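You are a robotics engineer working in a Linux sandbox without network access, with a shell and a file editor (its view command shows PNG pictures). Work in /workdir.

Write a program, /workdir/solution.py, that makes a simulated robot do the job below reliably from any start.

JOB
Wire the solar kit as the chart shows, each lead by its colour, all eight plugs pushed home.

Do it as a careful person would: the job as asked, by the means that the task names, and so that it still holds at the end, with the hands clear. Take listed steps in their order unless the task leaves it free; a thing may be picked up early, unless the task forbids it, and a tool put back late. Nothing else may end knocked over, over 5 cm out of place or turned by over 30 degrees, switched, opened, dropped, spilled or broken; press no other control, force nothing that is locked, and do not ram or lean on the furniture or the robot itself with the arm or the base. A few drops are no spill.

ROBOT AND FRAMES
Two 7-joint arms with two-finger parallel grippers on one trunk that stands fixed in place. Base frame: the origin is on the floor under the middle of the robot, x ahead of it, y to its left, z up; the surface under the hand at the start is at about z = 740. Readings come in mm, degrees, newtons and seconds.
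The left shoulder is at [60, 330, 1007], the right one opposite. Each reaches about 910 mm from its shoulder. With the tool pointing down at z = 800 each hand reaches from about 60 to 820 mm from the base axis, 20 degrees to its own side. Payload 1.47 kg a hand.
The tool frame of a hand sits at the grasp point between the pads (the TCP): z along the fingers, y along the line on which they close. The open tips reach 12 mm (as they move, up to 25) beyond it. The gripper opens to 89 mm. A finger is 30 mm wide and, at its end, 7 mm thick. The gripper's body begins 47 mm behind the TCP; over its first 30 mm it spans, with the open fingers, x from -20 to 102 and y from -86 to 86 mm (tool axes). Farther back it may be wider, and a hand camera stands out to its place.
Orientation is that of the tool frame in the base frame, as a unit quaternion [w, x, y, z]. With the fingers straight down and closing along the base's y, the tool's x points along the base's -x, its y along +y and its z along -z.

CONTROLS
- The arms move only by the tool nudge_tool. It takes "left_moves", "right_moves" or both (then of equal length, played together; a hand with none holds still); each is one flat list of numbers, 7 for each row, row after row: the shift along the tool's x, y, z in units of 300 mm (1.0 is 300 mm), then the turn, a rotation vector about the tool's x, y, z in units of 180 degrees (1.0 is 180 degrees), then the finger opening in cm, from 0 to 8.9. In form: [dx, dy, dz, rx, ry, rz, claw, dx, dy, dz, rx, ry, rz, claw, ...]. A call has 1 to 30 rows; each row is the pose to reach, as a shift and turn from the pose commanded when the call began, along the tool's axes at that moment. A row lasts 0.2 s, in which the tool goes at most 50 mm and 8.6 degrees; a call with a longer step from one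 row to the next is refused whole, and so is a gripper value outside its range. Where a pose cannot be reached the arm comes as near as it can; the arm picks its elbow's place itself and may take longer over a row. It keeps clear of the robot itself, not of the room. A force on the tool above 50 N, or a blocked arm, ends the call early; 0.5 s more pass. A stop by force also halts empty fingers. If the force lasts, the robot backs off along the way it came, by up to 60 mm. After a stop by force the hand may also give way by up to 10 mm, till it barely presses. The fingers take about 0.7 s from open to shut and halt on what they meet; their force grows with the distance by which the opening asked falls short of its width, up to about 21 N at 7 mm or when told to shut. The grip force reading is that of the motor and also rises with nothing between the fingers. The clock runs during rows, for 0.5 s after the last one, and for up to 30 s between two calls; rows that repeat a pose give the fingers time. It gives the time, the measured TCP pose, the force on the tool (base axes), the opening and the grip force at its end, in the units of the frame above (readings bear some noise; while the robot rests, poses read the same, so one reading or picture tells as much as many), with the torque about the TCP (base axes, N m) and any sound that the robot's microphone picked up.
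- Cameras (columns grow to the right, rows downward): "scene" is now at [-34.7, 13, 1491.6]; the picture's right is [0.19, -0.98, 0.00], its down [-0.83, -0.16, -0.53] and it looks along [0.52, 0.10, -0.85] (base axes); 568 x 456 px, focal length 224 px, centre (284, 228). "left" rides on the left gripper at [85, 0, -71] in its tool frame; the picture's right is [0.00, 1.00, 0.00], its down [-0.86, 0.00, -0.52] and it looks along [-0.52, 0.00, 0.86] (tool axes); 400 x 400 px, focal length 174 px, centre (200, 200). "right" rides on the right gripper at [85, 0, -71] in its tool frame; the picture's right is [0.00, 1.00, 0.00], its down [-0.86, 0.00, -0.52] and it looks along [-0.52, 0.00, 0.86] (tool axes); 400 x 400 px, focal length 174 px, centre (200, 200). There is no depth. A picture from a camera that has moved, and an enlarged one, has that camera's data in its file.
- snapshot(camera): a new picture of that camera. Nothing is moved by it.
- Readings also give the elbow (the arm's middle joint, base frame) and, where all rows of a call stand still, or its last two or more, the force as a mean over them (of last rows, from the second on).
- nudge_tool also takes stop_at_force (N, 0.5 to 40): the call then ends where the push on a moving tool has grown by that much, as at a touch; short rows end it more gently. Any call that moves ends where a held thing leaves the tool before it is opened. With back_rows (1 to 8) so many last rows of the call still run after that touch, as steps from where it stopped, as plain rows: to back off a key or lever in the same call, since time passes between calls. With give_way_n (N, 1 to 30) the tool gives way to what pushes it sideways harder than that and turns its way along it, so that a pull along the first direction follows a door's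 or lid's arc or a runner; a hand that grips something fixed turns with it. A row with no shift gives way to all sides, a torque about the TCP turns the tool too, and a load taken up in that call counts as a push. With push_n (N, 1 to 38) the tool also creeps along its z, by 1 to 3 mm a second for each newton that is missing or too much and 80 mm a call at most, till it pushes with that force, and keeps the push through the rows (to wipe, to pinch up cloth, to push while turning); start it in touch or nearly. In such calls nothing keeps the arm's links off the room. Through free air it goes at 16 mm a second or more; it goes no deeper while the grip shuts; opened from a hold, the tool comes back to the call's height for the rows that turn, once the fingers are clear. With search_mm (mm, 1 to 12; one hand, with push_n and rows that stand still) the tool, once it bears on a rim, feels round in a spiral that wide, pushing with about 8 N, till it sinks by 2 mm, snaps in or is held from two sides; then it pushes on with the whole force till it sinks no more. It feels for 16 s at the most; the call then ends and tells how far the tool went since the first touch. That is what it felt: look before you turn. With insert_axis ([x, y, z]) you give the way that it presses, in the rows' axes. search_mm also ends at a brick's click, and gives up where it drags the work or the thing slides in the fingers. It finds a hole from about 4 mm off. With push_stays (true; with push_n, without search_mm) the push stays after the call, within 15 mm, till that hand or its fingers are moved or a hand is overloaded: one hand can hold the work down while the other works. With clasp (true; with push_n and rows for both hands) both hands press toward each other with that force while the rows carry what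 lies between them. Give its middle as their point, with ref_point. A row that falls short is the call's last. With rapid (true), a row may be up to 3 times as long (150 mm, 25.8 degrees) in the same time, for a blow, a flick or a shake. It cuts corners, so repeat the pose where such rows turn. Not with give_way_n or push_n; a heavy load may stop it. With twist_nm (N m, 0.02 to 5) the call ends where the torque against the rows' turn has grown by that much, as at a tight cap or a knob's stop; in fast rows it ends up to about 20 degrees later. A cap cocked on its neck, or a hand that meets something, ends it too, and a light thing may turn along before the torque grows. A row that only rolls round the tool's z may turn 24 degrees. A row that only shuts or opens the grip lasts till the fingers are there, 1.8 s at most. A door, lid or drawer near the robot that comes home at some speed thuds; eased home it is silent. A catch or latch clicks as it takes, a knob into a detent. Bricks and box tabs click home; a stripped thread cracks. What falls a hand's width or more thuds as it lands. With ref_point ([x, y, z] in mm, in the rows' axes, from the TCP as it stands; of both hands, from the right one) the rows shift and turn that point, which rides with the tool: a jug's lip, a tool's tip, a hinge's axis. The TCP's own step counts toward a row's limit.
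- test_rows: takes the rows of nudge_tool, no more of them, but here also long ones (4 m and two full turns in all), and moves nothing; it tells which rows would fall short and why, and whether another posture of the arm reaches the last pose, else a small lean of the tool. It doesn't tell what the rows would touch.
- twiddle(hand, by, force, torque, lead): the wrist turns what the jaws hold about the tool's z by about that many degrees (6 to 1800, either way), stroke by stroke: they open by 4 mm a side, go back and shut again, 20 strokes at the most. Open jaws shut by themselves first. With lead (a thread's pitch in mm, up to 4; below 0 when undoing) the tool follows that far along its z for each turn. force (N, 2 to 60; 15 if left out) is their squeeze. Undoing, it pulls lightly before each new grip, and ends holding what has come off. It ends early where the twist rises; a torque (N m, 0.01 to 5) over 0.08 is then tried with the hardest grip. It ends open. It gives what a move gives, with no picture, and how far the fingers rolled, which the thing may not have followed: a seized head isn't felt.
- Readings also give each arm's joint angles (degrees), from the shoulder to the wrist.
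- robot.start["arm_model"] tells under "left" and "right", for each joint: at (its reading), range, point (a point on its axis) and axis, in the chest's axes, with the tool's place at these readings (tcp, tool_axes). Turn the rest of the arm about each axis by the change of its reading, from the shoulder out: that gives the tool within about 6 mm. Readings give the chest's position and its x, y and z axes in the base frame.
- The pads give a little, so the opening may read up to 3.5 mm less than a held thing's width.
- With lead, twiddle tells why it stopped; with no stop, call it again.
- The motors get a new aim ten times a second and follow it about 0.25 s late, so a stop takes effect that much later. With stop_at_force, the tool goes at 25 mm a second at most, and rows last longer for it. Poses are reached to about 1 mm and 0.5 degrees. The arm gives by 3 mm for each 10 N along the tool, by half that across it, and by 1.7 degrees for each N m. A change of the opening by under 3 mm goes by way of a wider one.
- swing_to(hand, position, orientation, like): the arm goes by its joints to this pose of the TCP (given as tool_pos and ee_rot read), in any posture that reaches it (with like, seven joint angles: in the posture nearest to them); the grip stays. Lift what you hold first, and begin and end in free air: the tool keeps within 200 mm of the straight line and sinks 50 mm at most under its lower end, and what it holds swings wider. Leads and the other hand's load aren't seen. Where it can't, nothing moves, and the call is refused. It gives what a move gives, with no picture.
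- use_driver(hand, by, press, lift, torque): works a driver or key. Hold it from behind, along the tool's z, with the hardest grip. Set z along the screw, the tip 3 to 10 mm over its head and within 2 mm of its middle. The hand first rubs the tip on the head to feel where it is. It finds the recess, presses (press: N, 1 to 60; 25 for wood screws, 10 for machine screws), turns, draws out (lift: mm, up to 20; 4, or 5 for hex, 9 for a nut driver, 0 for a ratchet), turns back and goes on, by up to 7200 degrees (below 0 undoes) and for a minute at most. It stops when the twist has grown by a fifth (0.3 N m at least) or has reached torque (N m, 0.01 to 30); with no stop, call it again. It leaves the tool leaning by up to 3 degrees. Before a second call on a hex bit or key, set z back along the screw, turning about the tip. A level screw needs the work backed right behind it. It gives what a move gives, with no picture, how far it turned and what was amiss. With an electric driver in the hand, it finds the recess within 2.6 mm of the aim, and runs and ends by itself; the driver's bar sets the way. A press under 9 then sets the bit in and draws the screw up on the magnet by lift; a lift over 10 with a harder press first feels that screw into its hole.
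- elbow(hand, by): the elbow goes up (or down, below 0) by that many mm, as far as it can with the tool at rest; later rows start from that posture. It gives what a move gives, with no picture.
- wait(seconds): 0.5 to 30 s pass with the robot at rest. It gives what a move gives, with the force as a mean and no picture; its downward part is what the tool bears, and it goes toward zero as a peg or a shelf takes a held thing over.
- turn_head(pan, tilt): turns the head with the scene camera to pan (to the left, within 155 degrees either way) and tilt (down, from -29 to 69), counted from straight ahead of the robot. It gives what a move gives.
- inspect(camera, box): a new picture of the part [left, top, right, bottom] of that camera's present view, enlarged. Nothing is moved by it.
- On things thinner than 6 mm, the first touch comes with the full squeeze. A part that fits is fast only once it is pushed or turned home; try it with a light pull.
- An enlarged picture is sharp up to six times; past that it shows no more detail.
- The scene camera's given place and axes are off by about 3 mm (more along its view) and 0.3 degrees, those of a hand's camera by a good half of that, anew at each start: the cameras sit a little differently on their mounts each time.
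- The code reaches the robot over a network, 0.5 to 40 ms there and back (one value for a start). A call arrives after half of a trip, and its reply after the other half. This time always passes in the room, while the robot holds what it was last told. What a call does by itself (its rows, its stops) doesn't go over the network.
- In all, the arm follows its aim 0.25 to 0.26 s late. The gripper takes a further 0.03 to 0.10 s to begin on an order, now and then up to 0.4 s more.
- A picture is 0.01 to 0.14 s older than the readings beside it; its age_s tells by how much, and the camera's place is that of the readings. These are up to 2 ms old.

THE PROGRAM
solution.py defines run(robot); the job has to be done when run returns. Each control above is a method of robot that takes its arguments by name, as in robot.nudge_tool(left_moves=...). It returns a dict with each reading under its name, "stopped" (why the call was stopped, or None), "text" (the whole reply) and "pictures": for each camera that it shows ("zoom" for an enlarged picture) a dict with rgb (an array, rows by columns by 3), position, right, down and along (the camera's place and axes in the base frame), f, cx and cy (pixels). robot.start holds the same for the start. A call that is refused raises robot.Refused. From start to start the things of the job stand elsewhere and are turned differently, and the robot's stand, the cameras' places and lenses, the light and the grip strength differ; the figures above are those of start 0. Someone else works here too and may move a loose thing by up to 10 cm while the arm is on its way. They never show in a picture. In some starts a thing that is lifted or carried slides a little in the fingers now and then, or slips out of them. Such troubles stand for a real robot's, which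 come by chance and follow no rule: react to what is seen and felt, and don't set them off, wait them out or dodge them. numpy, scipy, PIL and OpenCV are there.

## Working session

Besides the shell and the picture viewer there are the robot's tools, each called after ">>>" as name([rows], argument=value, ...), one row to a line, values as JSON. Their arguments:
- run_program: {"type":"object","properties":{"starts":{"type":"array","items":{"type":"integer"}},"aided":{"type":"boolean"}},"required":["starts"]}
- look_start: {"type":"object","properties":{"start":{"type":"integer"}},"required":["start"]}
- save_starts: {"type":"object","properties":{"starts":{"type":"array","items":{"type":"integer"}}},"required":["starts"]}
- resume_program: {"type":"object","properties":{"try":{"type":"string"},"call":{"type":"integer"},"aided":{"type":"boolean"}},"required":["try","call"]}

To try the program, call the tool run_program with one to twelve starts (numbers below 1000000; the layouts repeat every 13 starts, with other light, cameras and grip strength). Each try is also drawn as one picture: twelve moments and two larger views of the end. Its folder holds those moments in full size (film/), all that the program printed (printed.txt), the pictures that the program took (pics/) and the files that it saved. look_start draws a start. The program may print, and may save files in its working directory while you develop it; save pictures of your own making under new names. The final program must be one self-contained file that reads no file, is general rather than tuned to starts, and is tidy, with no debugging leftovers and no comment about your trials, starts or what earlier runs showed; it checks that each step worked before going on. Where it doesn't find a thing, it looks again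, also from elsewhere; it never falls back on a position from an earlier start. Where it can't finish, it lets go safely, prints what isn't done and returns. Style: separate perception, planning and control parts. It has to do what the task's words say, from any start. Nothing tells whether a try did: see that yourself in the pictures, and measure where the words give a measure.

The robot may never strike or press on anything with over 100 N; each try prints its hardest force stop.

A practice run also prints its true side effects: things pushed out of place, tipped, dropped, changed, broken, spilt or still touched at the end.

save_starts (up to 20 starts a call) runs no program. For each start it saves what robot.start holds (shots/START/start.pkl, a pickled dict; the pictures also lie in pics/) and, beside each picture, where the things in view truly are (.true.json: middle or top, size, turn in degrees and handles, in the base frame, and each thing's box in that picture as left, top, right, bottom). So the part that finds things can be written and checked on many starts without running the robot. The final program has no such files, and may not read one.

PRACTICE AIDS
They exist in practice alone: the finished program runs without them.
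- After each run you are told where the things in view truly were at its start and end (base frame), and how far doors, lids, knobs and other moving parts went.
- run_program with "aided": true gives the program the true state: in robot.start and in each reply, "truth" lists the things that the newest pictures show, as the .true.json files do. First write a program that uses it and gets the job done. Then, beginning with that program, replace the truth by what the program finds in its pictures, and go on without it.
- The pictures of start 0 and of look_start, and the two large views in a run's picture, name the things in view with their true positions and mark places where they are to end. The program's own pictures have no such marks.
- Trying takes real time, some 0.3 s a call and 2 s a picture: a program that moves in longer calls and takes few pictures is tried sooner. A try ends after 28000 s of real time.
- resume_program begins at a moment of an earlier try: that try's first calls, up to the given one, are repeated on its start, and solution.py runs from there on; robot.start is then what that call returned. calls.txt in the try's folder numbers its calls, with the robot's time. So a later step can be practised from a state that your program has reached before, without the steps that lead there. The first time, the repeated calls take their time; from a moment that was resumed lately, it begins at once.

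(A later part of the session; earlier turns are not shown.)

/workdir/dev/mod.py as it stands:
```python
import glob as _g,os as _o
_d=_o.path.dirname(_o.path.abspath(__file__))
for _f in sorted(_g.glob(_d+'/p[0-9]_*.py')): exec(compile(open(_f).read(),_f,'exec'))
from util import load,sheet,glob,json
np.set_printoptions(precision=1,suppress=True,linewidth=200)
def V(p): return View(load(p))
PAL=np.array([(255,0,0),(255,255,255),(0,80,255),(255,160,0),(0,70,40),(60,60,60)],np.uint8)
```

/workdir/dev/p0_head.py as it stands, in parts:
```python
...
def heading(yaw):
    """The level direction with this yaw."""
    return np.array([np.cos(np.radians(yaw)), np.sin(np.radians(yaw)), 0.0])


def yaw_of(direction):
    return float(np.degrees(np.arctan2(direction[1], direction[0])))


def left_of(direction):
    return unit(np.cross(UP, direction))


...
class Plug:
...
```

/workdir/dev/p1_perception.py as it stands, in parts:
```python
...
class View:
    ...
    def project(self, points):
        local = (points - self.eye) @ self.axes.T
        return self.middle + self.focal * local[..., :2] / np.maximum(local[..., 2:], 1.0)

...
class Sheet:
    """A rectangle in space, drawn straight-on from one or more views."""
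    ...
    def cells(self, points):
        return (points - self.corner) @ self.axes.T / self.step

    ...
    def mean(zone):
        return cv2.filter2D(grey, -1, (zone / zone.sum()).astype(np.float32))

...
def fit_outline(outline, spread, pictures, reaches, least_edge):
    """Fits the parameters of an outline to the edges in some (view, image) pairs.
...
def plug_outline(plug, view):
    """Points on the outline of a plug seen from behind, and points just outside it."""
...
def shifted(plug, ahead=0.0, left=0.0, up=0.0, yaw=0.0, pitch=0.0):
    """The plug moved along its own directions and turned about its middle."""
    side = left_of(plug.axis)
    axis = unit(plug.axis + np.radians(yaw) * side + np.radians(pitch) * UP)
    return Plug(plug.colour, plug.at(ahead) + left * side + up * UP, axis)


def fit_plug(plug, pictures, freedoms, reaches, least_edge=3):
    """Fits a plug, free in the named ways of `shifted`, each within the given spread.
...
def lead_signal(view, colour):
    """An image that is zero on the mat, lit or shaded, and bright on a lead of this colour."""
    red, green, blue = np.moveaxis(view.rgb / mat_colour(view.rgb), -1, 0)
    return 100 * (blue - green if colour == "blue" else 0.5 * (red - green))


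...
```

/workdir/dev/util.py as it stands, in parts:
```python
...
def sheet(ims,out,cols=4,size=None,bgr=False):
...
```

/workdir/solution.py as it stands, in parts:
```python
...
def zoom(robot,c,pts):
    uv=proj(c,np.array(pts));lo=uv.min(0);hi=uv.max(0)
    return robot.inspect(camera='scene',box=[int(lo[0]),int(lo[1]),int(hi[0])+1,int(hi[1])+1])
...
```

View /workdir/v.png

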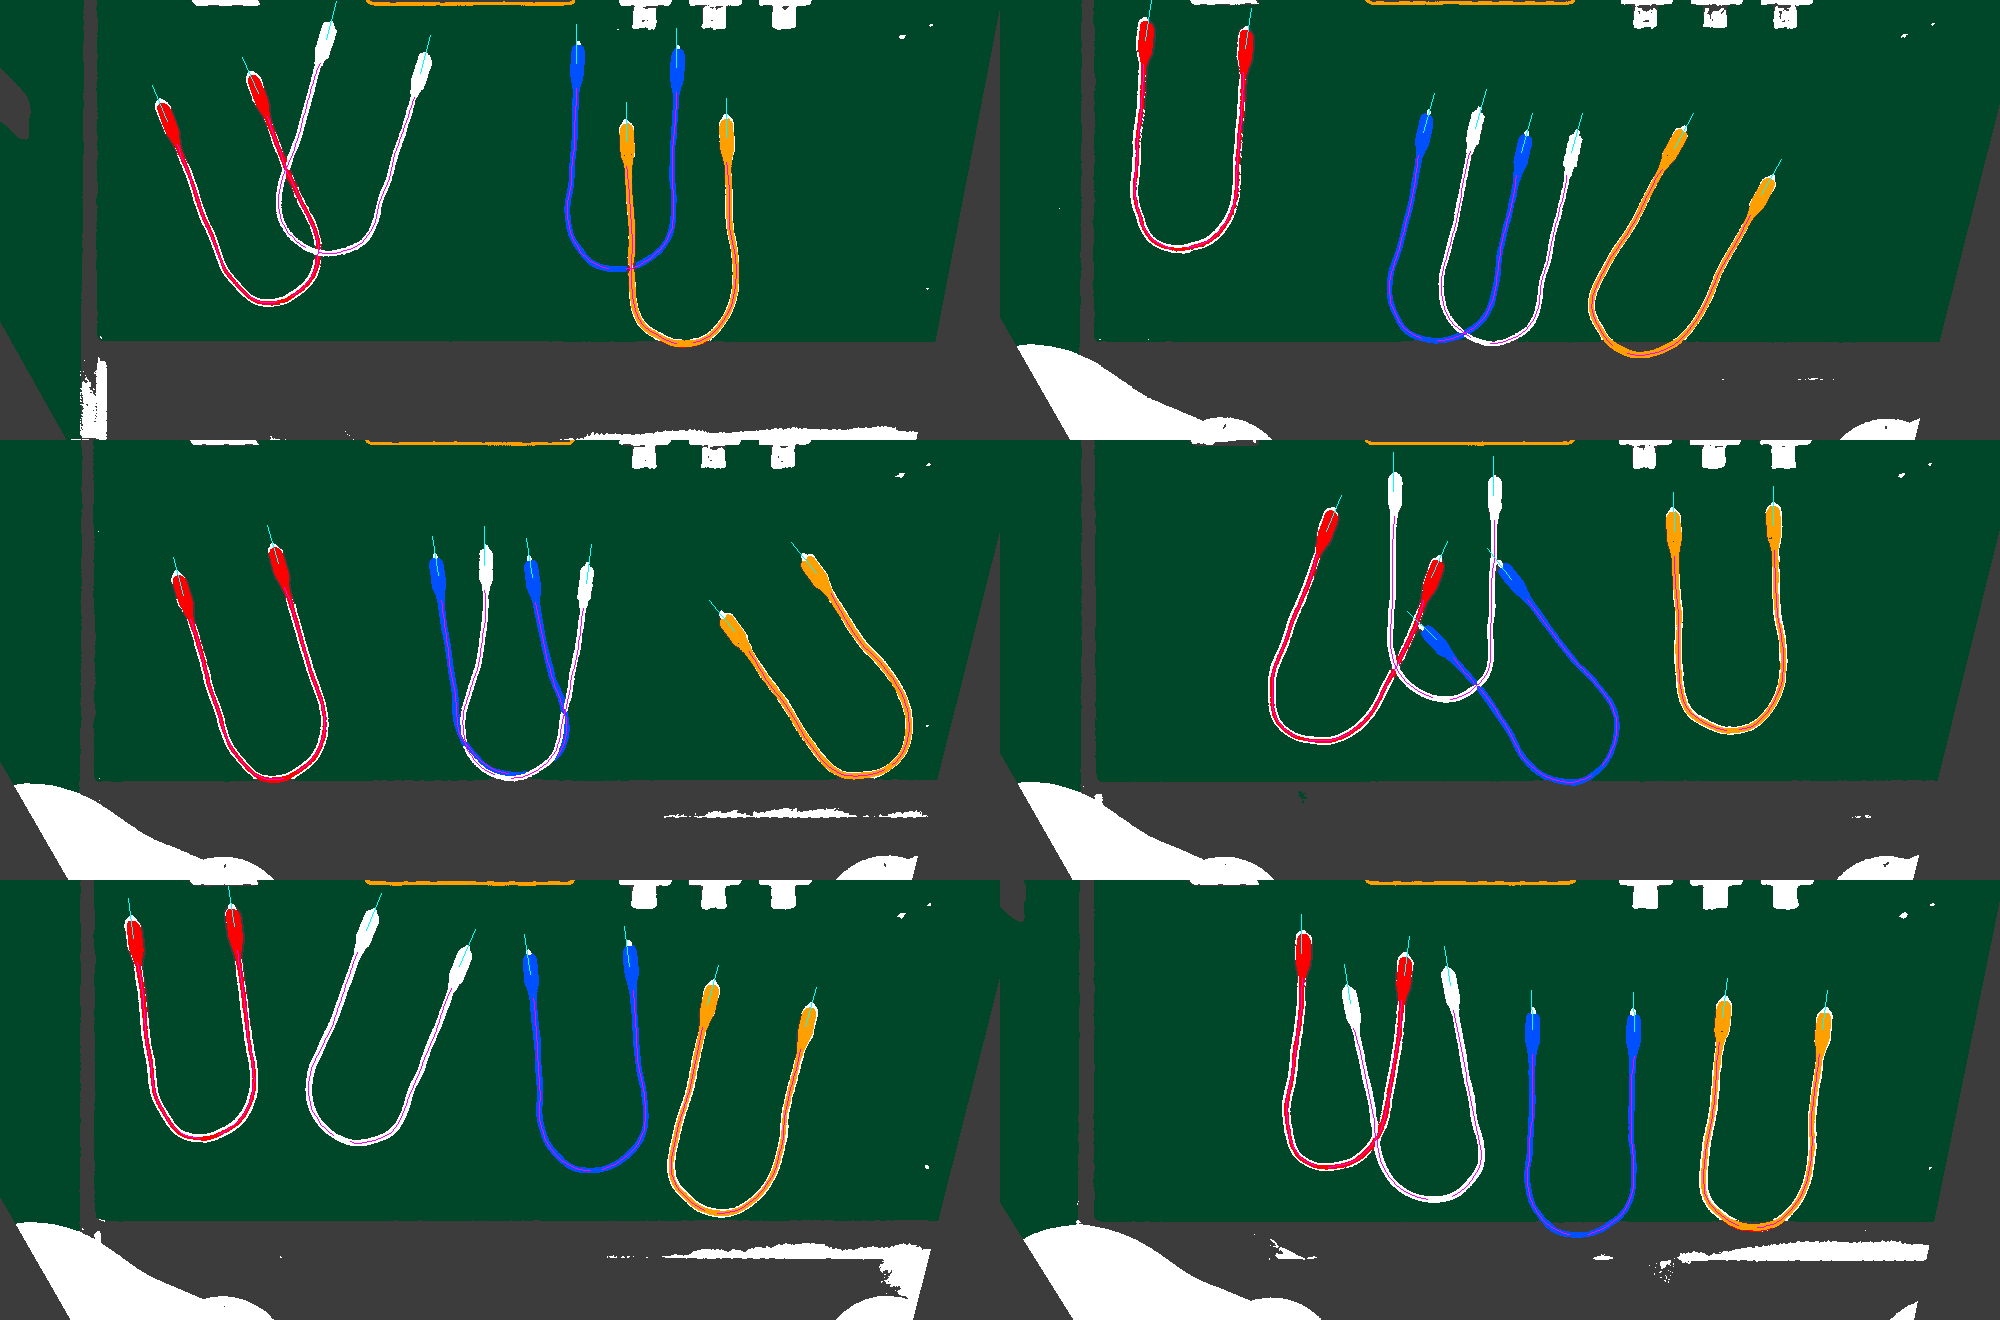

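```bash
cd /workdir; ls runs/007_start0 runs/007_start0/pics | head -120; head -c 5000 runs/007_start0/printed.txt
```

```text
runs/007_start0:
calls.txt
film
film.png
pics
printed.txt
solution.py

runs/007_start0/pics:
000_left.json
000_left.png
000_right.json
000_right.png
000_scene.json
000_scene.png
003_scene.json
003_scene.png
007_zoom.json
007_zoom.png
015_zoom.json
015_zoom.png
037_zoom.json
037_zoom.png
041_zoom.json
041_zoom.png
045_scene.json
045_scene.png
049_zoom.json
049_zoom.png
057_zoom.json
057_zoom.png
079_zoom.json
079_zoom.png
083_zoom.json
083_zoom.png
087_scene.json
087_scene.png
092_zoom.json
092_zoom.png
099_zoom.json
099_zoom.png
121_zoom.json
121_zoom.png
125_zoom.json
125_zoom.png
129_scene.json
129_scene.png
134_zoom.json
134_zoom.png
141_zoom.json
141_zoom.png
162_zoom.json
162_zoom.png
166_zoom.json
166_zoom.png
170_scene.json
170_scene.png
174_zoom.json
174_zoom.png
181_zoom.json
181_zoom.png
202_zoom.json
202_zoom.png
206_zoom.json
206_zoom.png
209_scene.json
209_scene.png
213_zoom.json
213_zoom.png
220_zoom.json
220_zoom.png
240_zoom.json
240_zoom.png
245_zoom.json
245_zoom.png
248_scene.json
248_scene.png
252_zoom.json
252_zoom.png
259_zoom.json
259_zoom.png
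277_zoom.json
277_zoom.png
281_zoom.json
281_zoom.png
284_scene.json
284_scene.png
288_zoom.json
288_zoom.png
294_zoom.json
294_zoom.png
315_zoom.json
315_zoom.png
319_zoom.json
319_zoom.png
322_zoom.json
322_zoom.png
left t 1.8 goal [ 360.  450. 1000.] err [ 0.3 -0.7  0.8] ang 0.3 F [-0.7  0.2  0. ] T [-0.01, -0.01, -0.03] w 88.7 0.1 stop None J [  56  -62  -52  135  -44   93 -158]
right t 4.6 goal [ 360. -380. 1000.] err [1.6 0.1 0.2] ang 0.0 F [ 0.9 -0.3  0.7] T [0.01, 0.03, 0.02] w 88.6 0.0 stop None J [  31  -41  -32  141  -21   76 -169]
===== red {'name': 'red plug', 'centre': [397.0, 364.0, 746.0], 'size': [12.0, 12.0, 48.0], 'yaw': -103.0, 'tilt': 90, 'foot_top_z': [740.0, 752.0]} 330 (0, 0)
left t 6.0 goal [386.47 366.43 898.47] err [1.23 1.07 0.83] ang 0.4 F [ 0.  -0.1  0. ] T [0.01, 0.03, -0.01] w 23.6 0.1 stop None J [  56  -71  -63  158  -64   67 -155]
left t 7.1 goal [386.47 366.43 788.47] err [-1.87 -0.73  0.63] ang 0.2 F [-0.3 -0.3 -0.8] T [-0.01, -0.03, 0.03] w 23.6 0.1 stop None J [  61  -66  -89  162  -90   54 -148]
left t 8.7 goal [386.47 366.43 768.47] err [-0.27 -0.13  0.43] ang 0.2 F [ 0.8  0.3 -0.8] T [0.01, -0.01, 0.02] w 23.6 0.1 stop None J [  64  -65  -94  161  -96   52 -145]
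left t 10.0 goal [386.47 366.43 768.47] err [-0.17 -0.03  0.43] ang 0.2 F [ 0.3 -0.1 -0.2] T [0.01, 0.0, 0.01] w 12.1 20.7 stop None J [  64  -65  -94  161  -96   52 -145]
left t 11.3 goal [386.47 366.43 818.47] err [-0.97  0.27  0.63] ang 0.2 F [0.4 0.5 0.6] T [0.01, -0.02, -0.01] w 12.1 20.9 stop None J [  58  -67  -81  162  -82   56 -150]
left t 13.1 goal [480.11 329.94 815.02] err [ 0.49 -0.04  0.78] ang 0.1 F [1.3 0.2 0.1] T [-0.06, 0.05, -0.05] w 12.1 20.5 stop None J [  87  -59  -89  145  -85   56 -125]
left t 14.8 goal [501.11 329.94 805.02] err [ 0.09 -0.44  0.28] ang 0.2 F [ 0.6 -0.8  0.5] T [0.0, 0.02, -0.01] w 12.1 21.1 stop None J [  92  -60  -93  141  -86   55 -125]
left t 15.8 goal [502.58 330.49 804.82] err [-0.28 -0.59  0.28] ang 0.2 F [-0.1  1.2  0.4] T [-0.03, 0.04, 0.0] w 12.1 21.5 stop None J [  92  -60  -93  140  -86   55 -125]
      depth -2.9 lat 0.2 -0.0
left t 16.7 goal [504.08 330.6  804.82] err [-0.68 -0.5   0.48] ang 0.2 F [-1.7 -0.3  0.4] T [-0.01, -0.01, 0.01] w 12.1 20.9 stop None J [  93  -60  -93  140  -86   55 -125]
      depth -1.8 lat -0.0 -0.2
left t 17.6 goal [505.58 330.57 804.67] err [-0.48  0.03  0.03] ang 0.2 F [-2.5  0.   0.4] T [-0.01, 0.05, 0.0] w 12.1 21.3 stop None J [  93  -60  -94  140  -86   55 -125]
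      depth -0.1 lat -0.5 0.4
left t 18.6 goal [507.08 330.18 805.25] err [-1.08  0.02 -0.45] ang 0.4 F [-4.   1.  -0.6] T [0.0, 0.12, 0.01] w 12.1 20.6 stop None J [  93  -60  -94  140  -86   55 -125]
      depth 0.7 lat -0.3 0.4
left t 19.5 goal [508.58 329.99 805.86] err [-1.48  0.21 -0.86] ang 0.5 F [-5.1  1.4  0.4] T [0.01, 0.16, 0.06] w 12.1 21.0 stop None J [  94  -60  -94  139  -85   56 -125]
      depth 1.8 lat -0.3 0.3
left t 20.4 goal [510.08 329.8  806.38] err [-2.48  0.4  -1.08] ang 0.6 F [-6.8  1.  -1.2] T [0.02, 0.15, 0.04] w 12.1 20.5 stop None J [  94  -60  -94  139  -85   56 -125]
      depth 2.2 lat -0.3 0.1
left t 21.4 goal [511.58 329.61 806.74] err [-4.08  0.49 -0.74] ang 0.7 F [-8.   1.4 -0.9] T [0.03, 0.23, 0.02] w 12.1 20.5 stop None J [  94  -60  -94  139  -85   56 -126]
      depth 2.1 lat -0.2 -0.5
left t 22.3 goal [513.08 329.46 806.66] err [-4.58  0.14 -1.06] ang 0.7 F [-9.2  3.   0.7] T [0.01, 0.16, 0.09] w 12.1 20.9 stop None J [  94  -60  -94  139  -85   56 -125]
      depth 3.1 lat 0.3 -0.1
left t 23.2 goal [514.58 329.65 806.85] err [-4.08  0.05 -1.45] ang 0.8 F [-8.6  1.9 -0.8] T [0.07, 0.19, 0.04] w 12.1 21.4 stop None J [  94  -60  -94  138  -85   56 -126]
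      depth 5.1 lat 0.2 0.1
left t 24.1 goal [516.08 329.81 807.24] err [-3.18  0.29 -1.84] ang 0.8 F [-8.7  0.3 -1.5] T [0.03, 0.18, 0.05] w 12.1 20.7 stop None J [  95  -60  -94  138  -85   56 -126]
    ['heard: snap']
      depth 7.5 lat -0.2 0.1
left t 25.1 goal [517.58 329.7  807.62] err [-4.48  0.3  -2.12] ang 0.8 F [-9.1  2.3 -1.7] T [0.04, 0.23, 0.05] w 12.1 20.6 stop None J [  95  -60  -94  138  -85   56 -126]
      depth 7.7 lat -0.1 0.0
left t 26.0 goal [519.08 329.61 807.94] err [-5.88  0.39 -2.34] ang 1.0 F [-11.8   2.4  -0.4] T [0.05, 0.27, 0.06] w 12.1 20.6 stop None J [  95  -60  -94  138  -84   56 -126]
      depth 7.7 lat -0.2 -0.0
left t 26.9 goal [520.58 329.48 808.23] err [-6.68  0.52 -3.13] ang 1.2 F [-14.7   1.6  -0.7] T [0.05, 0.28, 0.04] w 12.1 20.8 stop None J [  95  -60  -94  137  -84   56 -126]
      depth 8.3 lat -0.1 0.6
left t 27.9 goal [522.08 329.4  808.97] err [-7.68  0.6  -3.77] ang 1.3 F [-14.6   1.8  -1.7] T [0.09, 0.31, 0.07] w 12.1 20.9 stop None J [  96  -60  -94  137  -84   56 -126]
      depth 8.8 lat -0.1 0.6
left t 28.8 goal [523.58 329.31 809.69] err [-7.58  0.79 -3.89] ang 1.3 F [-13.9   2.4  -2.1] T [0.06, 0.32, 0.04] w 12.1 21.2 stop None J [  96  -60  -94  137  -84   56 -126]
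      depth 10.4 lat -0.2 0.0
left t 29.7 goal [525.08 329.2  809.99] err [-8.08  0.7  -4.69] ang 1.4 F [-15.5   3.3  -1.5] T [0.07, 0.37, 0.07] w 12.1 21.1 stop None J [  96  -60  -94  137  -84   56 -126]
      depth 11.3 lat -0.1 0.6
left t 30.7 goal [526.58 329.15
```

```bash
cd /workdir; cat runs/007_start0/solution.py | sed -n '38,140p'; grep -n "=====" runs/007_start0/printed.txt; cd dev; python - <<'E'
from util import *
fs=sorted(glob.glob('../runs/007_start0/pics/*zoom.png'))
sheet(fs[:16],'../v.png',4,400)
print(cv2.imread(fs[0]).shape)
E
```

```text
        extra=[l for l in r['text'].split('\n') if not l.startswith(('left_','right_','clock','chest','head')) and 'joints allow' not in l]
        if extra: print('   ',extra)
        return r
    def wait(s,t=0.5):
        r=s.robot.wait(seconds=t);s.st['r']=r
        print('   wait err',s.p-s.cp,'rot',Rot.from_matrix(s.R@s.cR.T).as_rotvec(degrees=True),'F',s.F)
def plug(robot,st,A,colour,pick,sock,off):
    r=robot.snapshot(camera='scene')
    P=sorted([t for t in r['truth'] if t['name']==colour+' plug' and t['centre'][2]<765],key=lambda t:t['centre'][1])
    t=P[pick];print('=====',colour,t,sock,off)
    th=16;c,s=np.cos(np.radians(th)),np.sin(np.radians(th))
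    yaw=t['yaw']+90;d=np.array([np.cos(np.radians(yaw)),np.sin(np.radians(yaw)),0])
    back=5+15*c+25*s
    C=np.array(t['centre'],float)
    p=C+d*(15.5-back);p[2]=740+25*c+15*s+0.3
    R=tool(yaw,th)
    A.move(p+[0,0,130],R,2.4)
    A.move(p+[0,0,20],R)
    A.move(p,R,step=5)
    robot.inspect(camera=A.h,box=[160,180,240,260])
    A.move(p,R,0.0,hold=1)
    tip=A.R.T@(C+24*d-A.p)
    A.move(p+[0,0,50],R,step=15)
    R=tool(0,th)
    S=np.array([540,sock+off[0],782+off[1]])
    q=S-R@tip
    A.move(q-[25,0,-10],R,step=20)
    A.move(q-[4,0,0],R,step=5,hold=1)
    A.move(A.cp+(S-[2.5,0,0]-(A.p+A.R@tip)),R,hold=1)
    robot.inspect(camera=A.h,box=[160,180,240,260])
    for k in range(18):
        e=S-(A.p+A.R@tip)
        print('      depth %.1f lat %.1f %.1f'%(-e[0],e[1],e[2]))
        r=A.move(A.cp+[1.5,0.7*e[1],0.7*e[2]+(0.3 if A.F[0]<-2 else 0)],R,hold=1)
        if A.F[0]<-21: break
    e=S-(A.p+A.R@tip)
    print('      depth %.1f lat %.1f %.1f'%(-e[0],e[1],e[2]))
    robot.inspect(camera=A.h,box=[160,180,240,260])
    A.move(A.p,R,step=3,hold=1)
    A.move(grip=2.4,hold=1)
    A.move(A.cp+[-10,0,30])
    robot.inspect(camera=A.h,box=[160,160,240,240])
    A.move(A.cp+[-30,0,100])
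    A.move([360,450 if A.h=='left' else -380,1000],tool(0,0))
def run(robot):
    st={'r':robot.start}
    L=Arm(robot,'left',st);A=Arm(robot,'right',st)
    L.move([360,450,1000]);A.move([360,-380,1000])
    plug(robot,st,L,'red',-1,330,(0,0))
    plug(robot,st,L,'red',-1,160,(1.5,0))
    plug(robot,st,L,'white',-1,110,(0,1.5))
    plug(robot,st,A,'white',-1,-160,(0,-1.5))
    plug(robot,st,L,'blue',-1,60,(0,0))
    plug(robot,st,A,'blue',-1,-230,(0,2.5))
    plug(robot,st,A,'orange',-1,10,(2.5,0))
    plug(robot,st,A,'orange',-1,-90,(0,0))
    robot.inspect(camera='scene',box=[190,150,400,310])
3:===== red {'name': 'red plug', 'centre': [397.0, 364.0, 746.0], 'size': [12.0, 12.0, 48.0], 'yaw': -103.0, 'tilt': 90, 'foot_top_z': [740.0, 752.0]} 330 (0, 0)
55:===== red {'name': 'red plug', 'centre': [374.0, 266.0, 746.0], 'size': [12.0, 12.0, 48.0], 'yaw': -102.0, 'tilt': 90, 'foot_top_z': [739.0, 753.0]} 160 (1.5, 0)
107:===== white {'name': 'white plug', 'centre': [427.0, 60.0, 746.0], 'size': [12.0, 12.0, 48.0], 'yaw': -66.0, 'tilt': 90, 'foot_top_z': [740.0, 752.0]} 110 (0, 1.5)
159:===== white {'name': 'white plug', 'centre': [468.0, -31.0, 746.0], 'size': [12.0, 12.0, 48.0], 'yaw': -73.0, 'tilt': 90, 'foot_top_z': [740.0, 752.0]} -160 (0, -1.5)
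211:===== blue {'name': 'blue plug', 'centre': [379.0, 109.0, 746.0], 'size': [12.0, 12.0, 48.0], 'yaw': -106.0, 'tilt': 90, 'foot_top_z': [740.0, 752.0]} 60 (0, 0)
263:===== blue {'name': 'blue plug', 'centre': [347.0, 14.0, 746.0], 'size': [12.0, 12.0, 48.0], 'yaw': -105.0, 'tilt': 90, 'foot_top_z': [739.0, 753.0]} -230 (0, 2.5)
315:===== orange {'name': 'orange plug', 'centre': [432.0, -156.0, 746.0], 'size': [12.0, 12.0, 48.0], 'yaw': -125.0, 'tilt': 90, 'foot_top_z': [740.0, 752.0]} 10 (2.5, 0)
363:===== orange {'name': 'orange plug', 'centre': [375.0, -237.0, 746.0], 'size': [12.0, 12.0, 48.0], 'yaw': -139.0, 'tilt': 90, 'foot_top_z': [740.0, 752.0]} -90 (0, 0)
(400, 400, 3)
```

View /workdir/v.png

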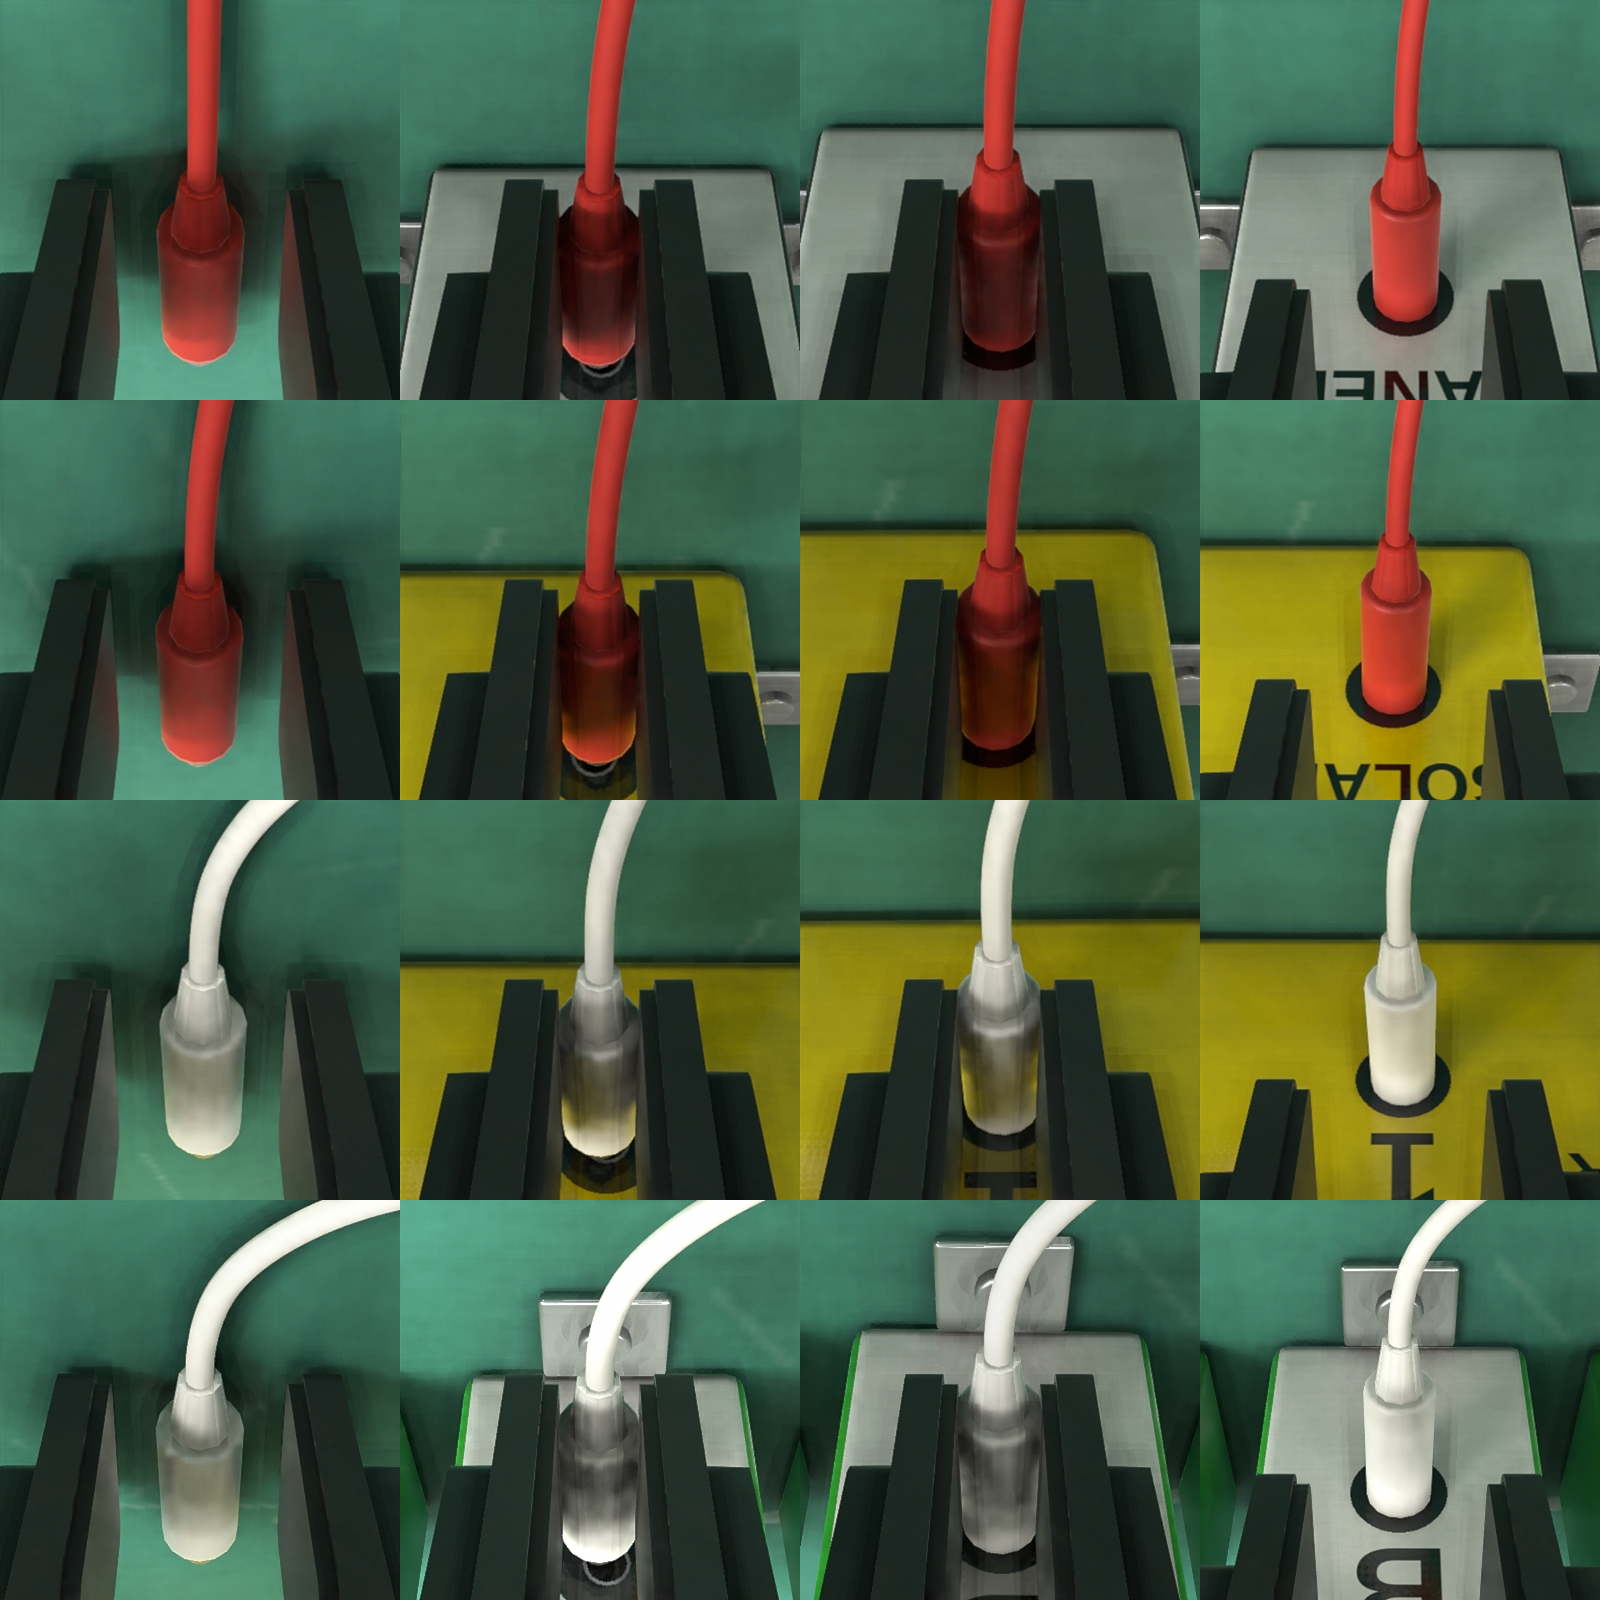

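```bash
cd /workdir/dev; cat > t3.py <<'E'
from mod import *
import time
fs=sorted(glob.glob('../runs/007_start0/pics/*zoom.png'))
T=[('red',397,364,-103,330),('red',374,266,-102,160),('white',427,60,-66,110),('white',468,-31,-73,-160),('blue',379,109,-106,60),('blue',347,14,-105,-230),('orange',432,-156,-125,10),('orange',375,-237,-139,-90)]
def draw(v,p,im=None,col=(255,255,0)):
    im=v.rgb.astype(np.uint8).copy() if im is None else im
    for q in v.project(plug_outline(p,v)[0]): cv2.circle(im,tuple((q*16).round().astype(int)),20,col,-1,cv2.LINE_AA,4)
    return im
ims=[]
rng=np.random.default_rng(0)
for k,(c,x,y,yaw,sy) in enumerate(T):
    v=V(fs[4*k]);g=Plug(c,np.array([x,y,746.]),heading(yaw+90))
    out=[]
    for _ in range(4):
        g2=shifted(g,*rng.uniform(-2,2,2),0,rng.uniform(-5,5))
        p,sh=fit_plug(g2,[(v,lead_signal(v,c))],{"ahead": 5, "left": 5, "yaw": 10},(3.0,2.0,1.0,1.0),2)
        out.append([(p.centre-g.centre)@g.axis,(p.centre-g.centre)@left_of(g.axis),yaw_of(p.axis)-yaw-90,*sh])
    print(c,np.array(out).ravel())
    ims.append(draw(v,p))
    v=V(fs[4*k+3]);g=Plug(c,np.array([524,sy,782.]),heading(0))
    p,sh=fit_plug(g,[(v,v.rgb)],{"ahead": 5, "left": 3},(3.0,2.0,1.0,1.0),3)
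    print('   seated',p.centre,np.array(sh))
    ims.append(draw(v,p))
sheet(ims,'../v.png',4)
E
python t3.py
```

```text
red [-2.6  0.4 -0.   1.   1.   0.2 -2.6  0.4 -0.   1.   1.   0.2 -2.6  0.4 -0.   1.   1.   0.2 -2.6  0.4 -0.   1.   1.   0.2]
   seated [526.9 330.7 782. ] [0.7 1.  0.3]
red [-2.8  0.4 -0.5  1.   1.   0.2 -2.8  0.4 -0.5  1.   1.   0.2 -2.8  0.4 -0.5  1.   1.   0.2 -2.8  0.4 -0.5  1.   1.   0.2]
   seated [526.5 161.1 782. ] [0.6 0.9 0.4]
white [-2.3 -0.2  0.1  1.   1.   0.3 -2.3 -0.2  0.1  1.   1.   0.3 -2.3 -0.2  0.1  1.   1.   0.3 -2.3 -0.2  0.1  1.   1.   0.3]
   seated [522.2 110.4 782. ] [1.  0.9 0.2]
white [-3.1  0.3  0.2  1.   1.   0.2 -3.1  0.3  0.2  1.   1.   0.2 -3.1  0.3  0.2  1.   1.   0.2 -3.1  0.3  0.2  1.   1.   0.2]
   seated [ 520.6 -158.9  782. ] [1.  1.  0.4]
blue [-2.4  0.1  0.1  1.   1.   0.2 -2.4  0.1  0.1  1.   1.   0.2 -2.4  0.1  0.1  1.   1.   0.2 -2.4  0.1  0.1  1.   1.   0.2]
   seated [526.6  60.3 782. ] [0.6 0.9 0.3]
blue [-3.6  0.4 -0.8  1.   1.   0.2 -3.6  0.4 -0.8  1.   1.   0.2 -3.6  0.4 -0.8  1.   1.   0.2 -3.6  0.4 -0.8  1.   1.   0.2]
   seated [ 525.2 -228.9  782. ] [0.6 1.  0.7]
orange [-3.2  1.  -0.2  1.   1.   0.4 -3.2  1.  -0.1  1.   1.   0.4 -3.2  1.  -0.1  1.   1.   0.4 -3.2  1.  -0.1  1.   1.   0.4]
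   seated [520.3  11.6 782. ] [1.  0.9 0.3]
orange [-3.4  0.5 -0.5  1.   1.   0.4 -3.4  0.5 -0.1  1.   1.   0.3 -3.4  0.5 -0.6  1.   1.   0.3 -3.4  0.5 -0.5  1.   1.   0.4]
   seated [525. -89. 782.] [0.6 1.  0.5]
```

View /workdir/v.png

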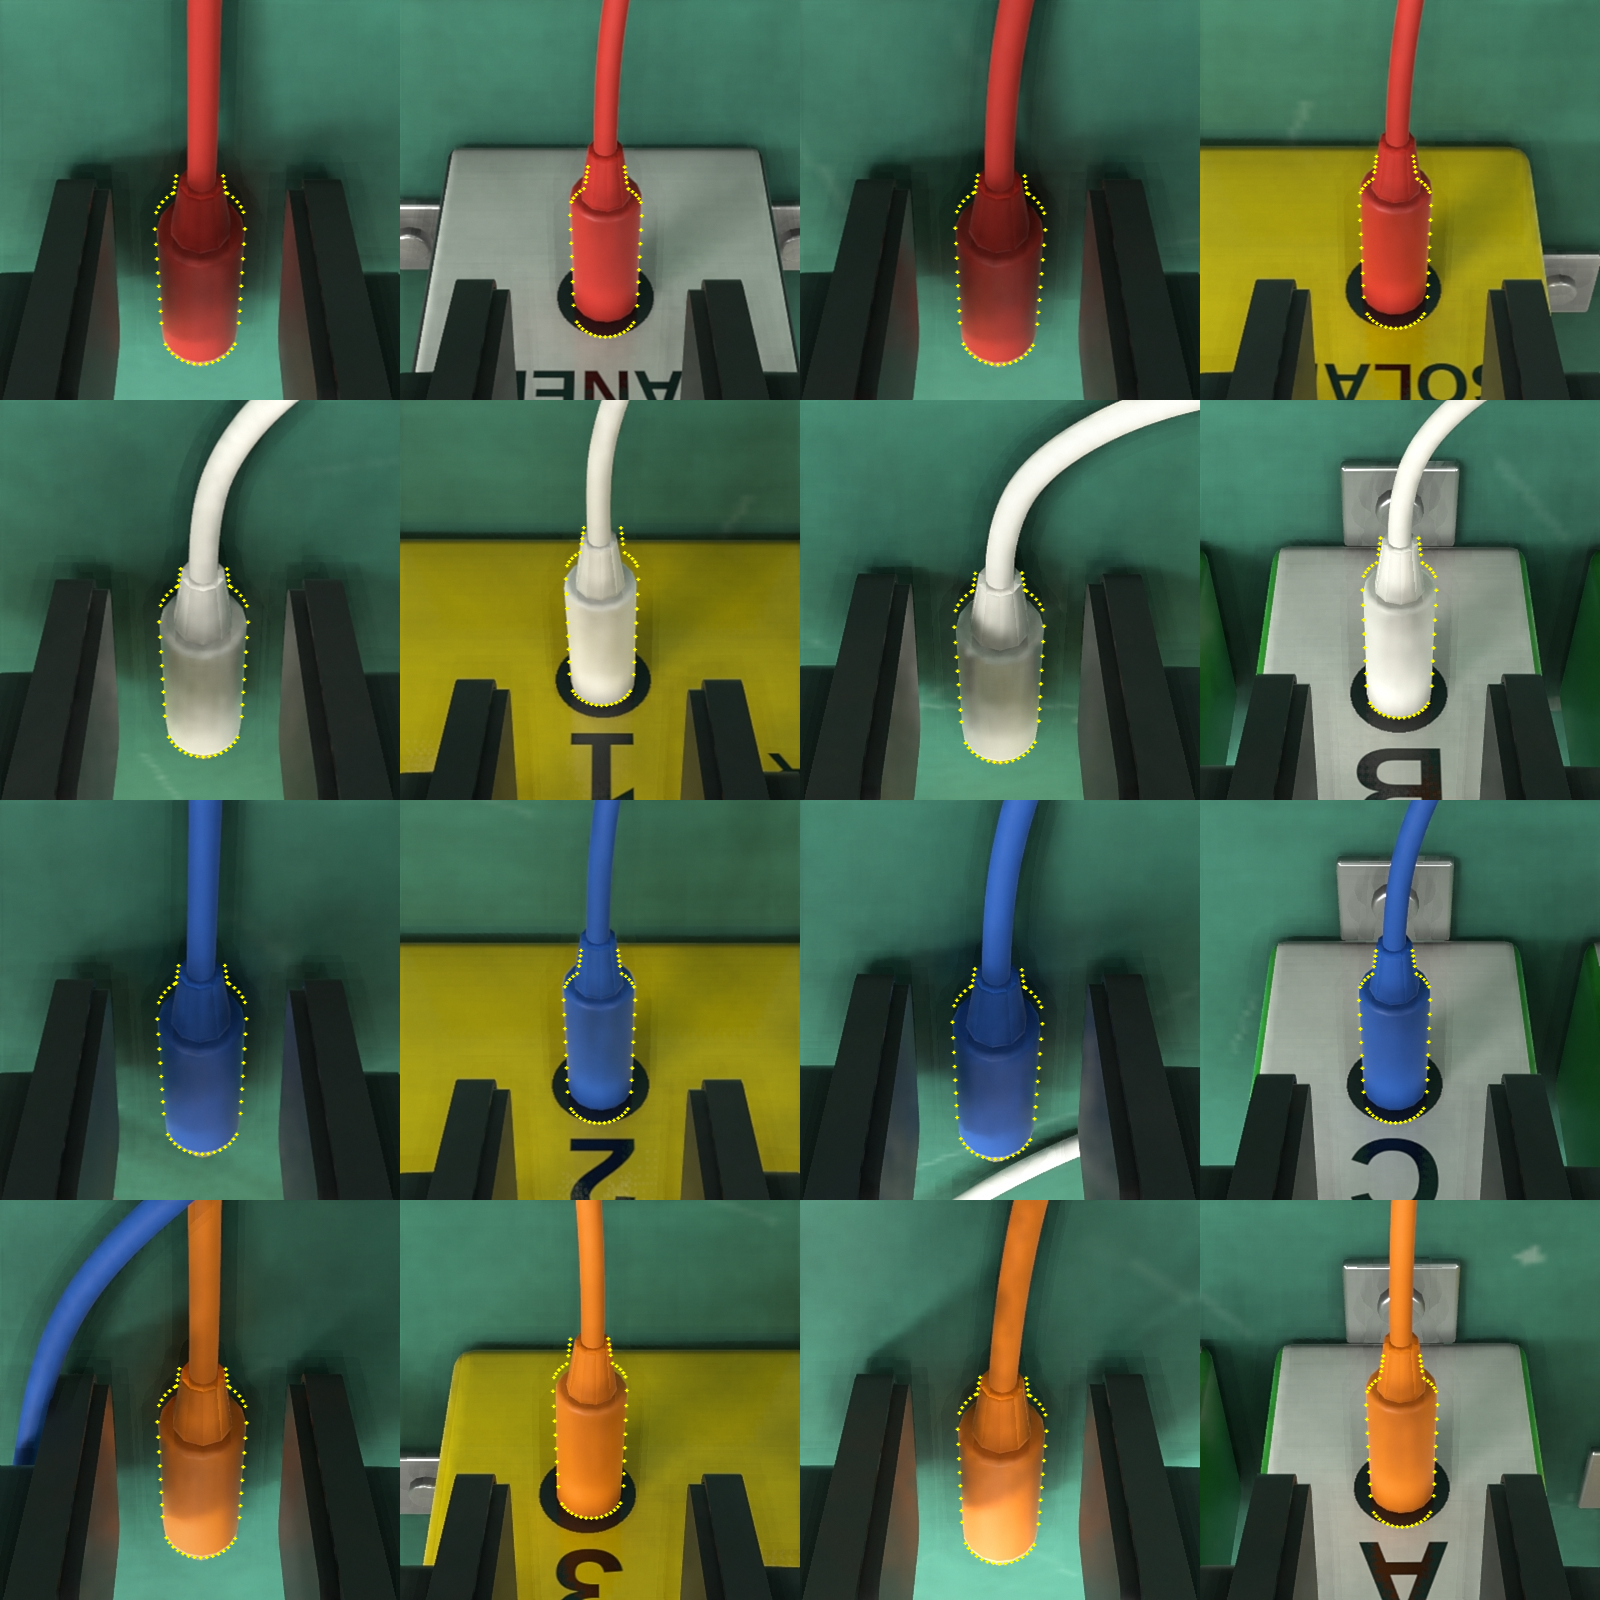

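```bash
cd /workdir/dev; cat > t4.py <<'E'
from mod import *
fs=sorted(glob.glob('../runs/007_start0/pics/*zoom.png'))
T=[('red',397,364,-103,330),('red',374,266,-102,160),('white',427,60,-66,110),('white',468,-31,-73,-160),('blue',379,109,-106,60),('blue',347,14,-105,-230),('orange',432,-156,-125,10),('orange',375,-237,-139,-90)]
ims=[]
for k,(c,x,y,yaw,sy) in enumerate(T):
    v=V(fs[4*k+3]);g=np.array([540,sy,782.])
    plane=np.array([[0,1.,0],UP]);a=np.radians(np.arange(-10,191,8));rim=9*np.column_stack([np.cos(a),np.sin(a)])@plane
    def outline(p,_):
        pts=g+p[:2]@plane+rim*(1+p[2]);return pts,pts+0.01*rim
    im=v.rgb[...,1].copy() if c in('red','blue') else v.rgb.max(2)
    p,(on,)=fit_outline(outline,(3,3,.1),[(v,v.rgb[...,1].copy())],(1.2,0.8,0.6),4)
    print(c,p*[1,1,90],on.mean())
    # draw straight-on sheet through the plug axis, normal to sight
    C=g+p[:2]@plane-[16,0,0]
    s=Sheet([v],C+[32,12,0],np.array([0,-1.,0]),np.array([-1.,0,0]),(24,70),0.08)
    im=s.rgb.astype(np.uint8).copy()
    pl=Plug(c,C,heading(0))
    for q in v.hit(v.project(plug_outline(pl,v)[0]),C,UP): cv2.circle(im,tuple((s.cells(q)*16).round().astype(int)),24,(0,255,255),-1,cv2.LINE_AA,4)
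    for q in v.hit(v.project(outline(p,v)[0]),C,UP): cv2.circle(im,tuple((s.cells(q)*16).round().astype(int)),24,(255,0,255),-1,cv2.LINE_AA,4)
    ims.append(im)
sheet(ims[:6],'../v.png',6)
E
python t4.py; ls ../runs/00[2-6]*/pics | head -80
```

```text
red [ 0.8 -2.   1.5] 1.0
red [ 0.6 -2.   0.7] 1.0
white [ 0.7 -2.3  1.5] 1.0
white [1.1 0.8 0. ] 0.2692307692307692
blue [ 0.6 -2.2  2.5] 1.0
blue [ 0.6  1.3 -3.9] 0.23076923076923078
orange [ 0.6  1.  -3. ] 0.23076923076923078
orange [ 1.  -3.3  2.2] 1.0
../runs/002_start0/pics:
000_left.json
000_left.png
000_right.json
000_right.png
000_scene.json
000_scene.png
004_scene.json
004_scene.png
005_zoom.json
005_zoom.png
006_zoom.json
006_zoom.png
007_zoom.json
007_zoom.png
008_zoom.json
008_zoom.png

../runs/003_start0/pics:
000_left.json
000_left.png
000_right.json
000_right.png
000_scene.json
000_scene.png
003_right.json
003_right.png
005_right.json
005_right.png
006_zoom.json
006_zoom.png
009_right.json
009_right.png
010_zoom.json
010_zoom.png
012_right.json
012_right.png
014_right.json
014_right.png
018_left.json
018_left.png
020_left.json
020_left.png
023_left.json
023_left.png
025_left.json
025_left.png
026_zoom.json
026_zoom.png
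027_scene.json
027_scene.png

../runs/004_start0/pics:
000_left.json
000_left.png
000_right.json
000_right.png
000_scene.json
000_scene.png
024_left.json
024_left.png
025_zoom.json
025_zoom.png
028_left.json
028_left.png
029_scene.json
029_scene.png
030_zoom.json
030_zoom.png
032_zoom.json
032_zoom.png

../runs/005_start0/pics:
000_left.json
000_left.png
000_right.json
000_right.png
000_scene.json
000_scene.png
008_zoom.json
```

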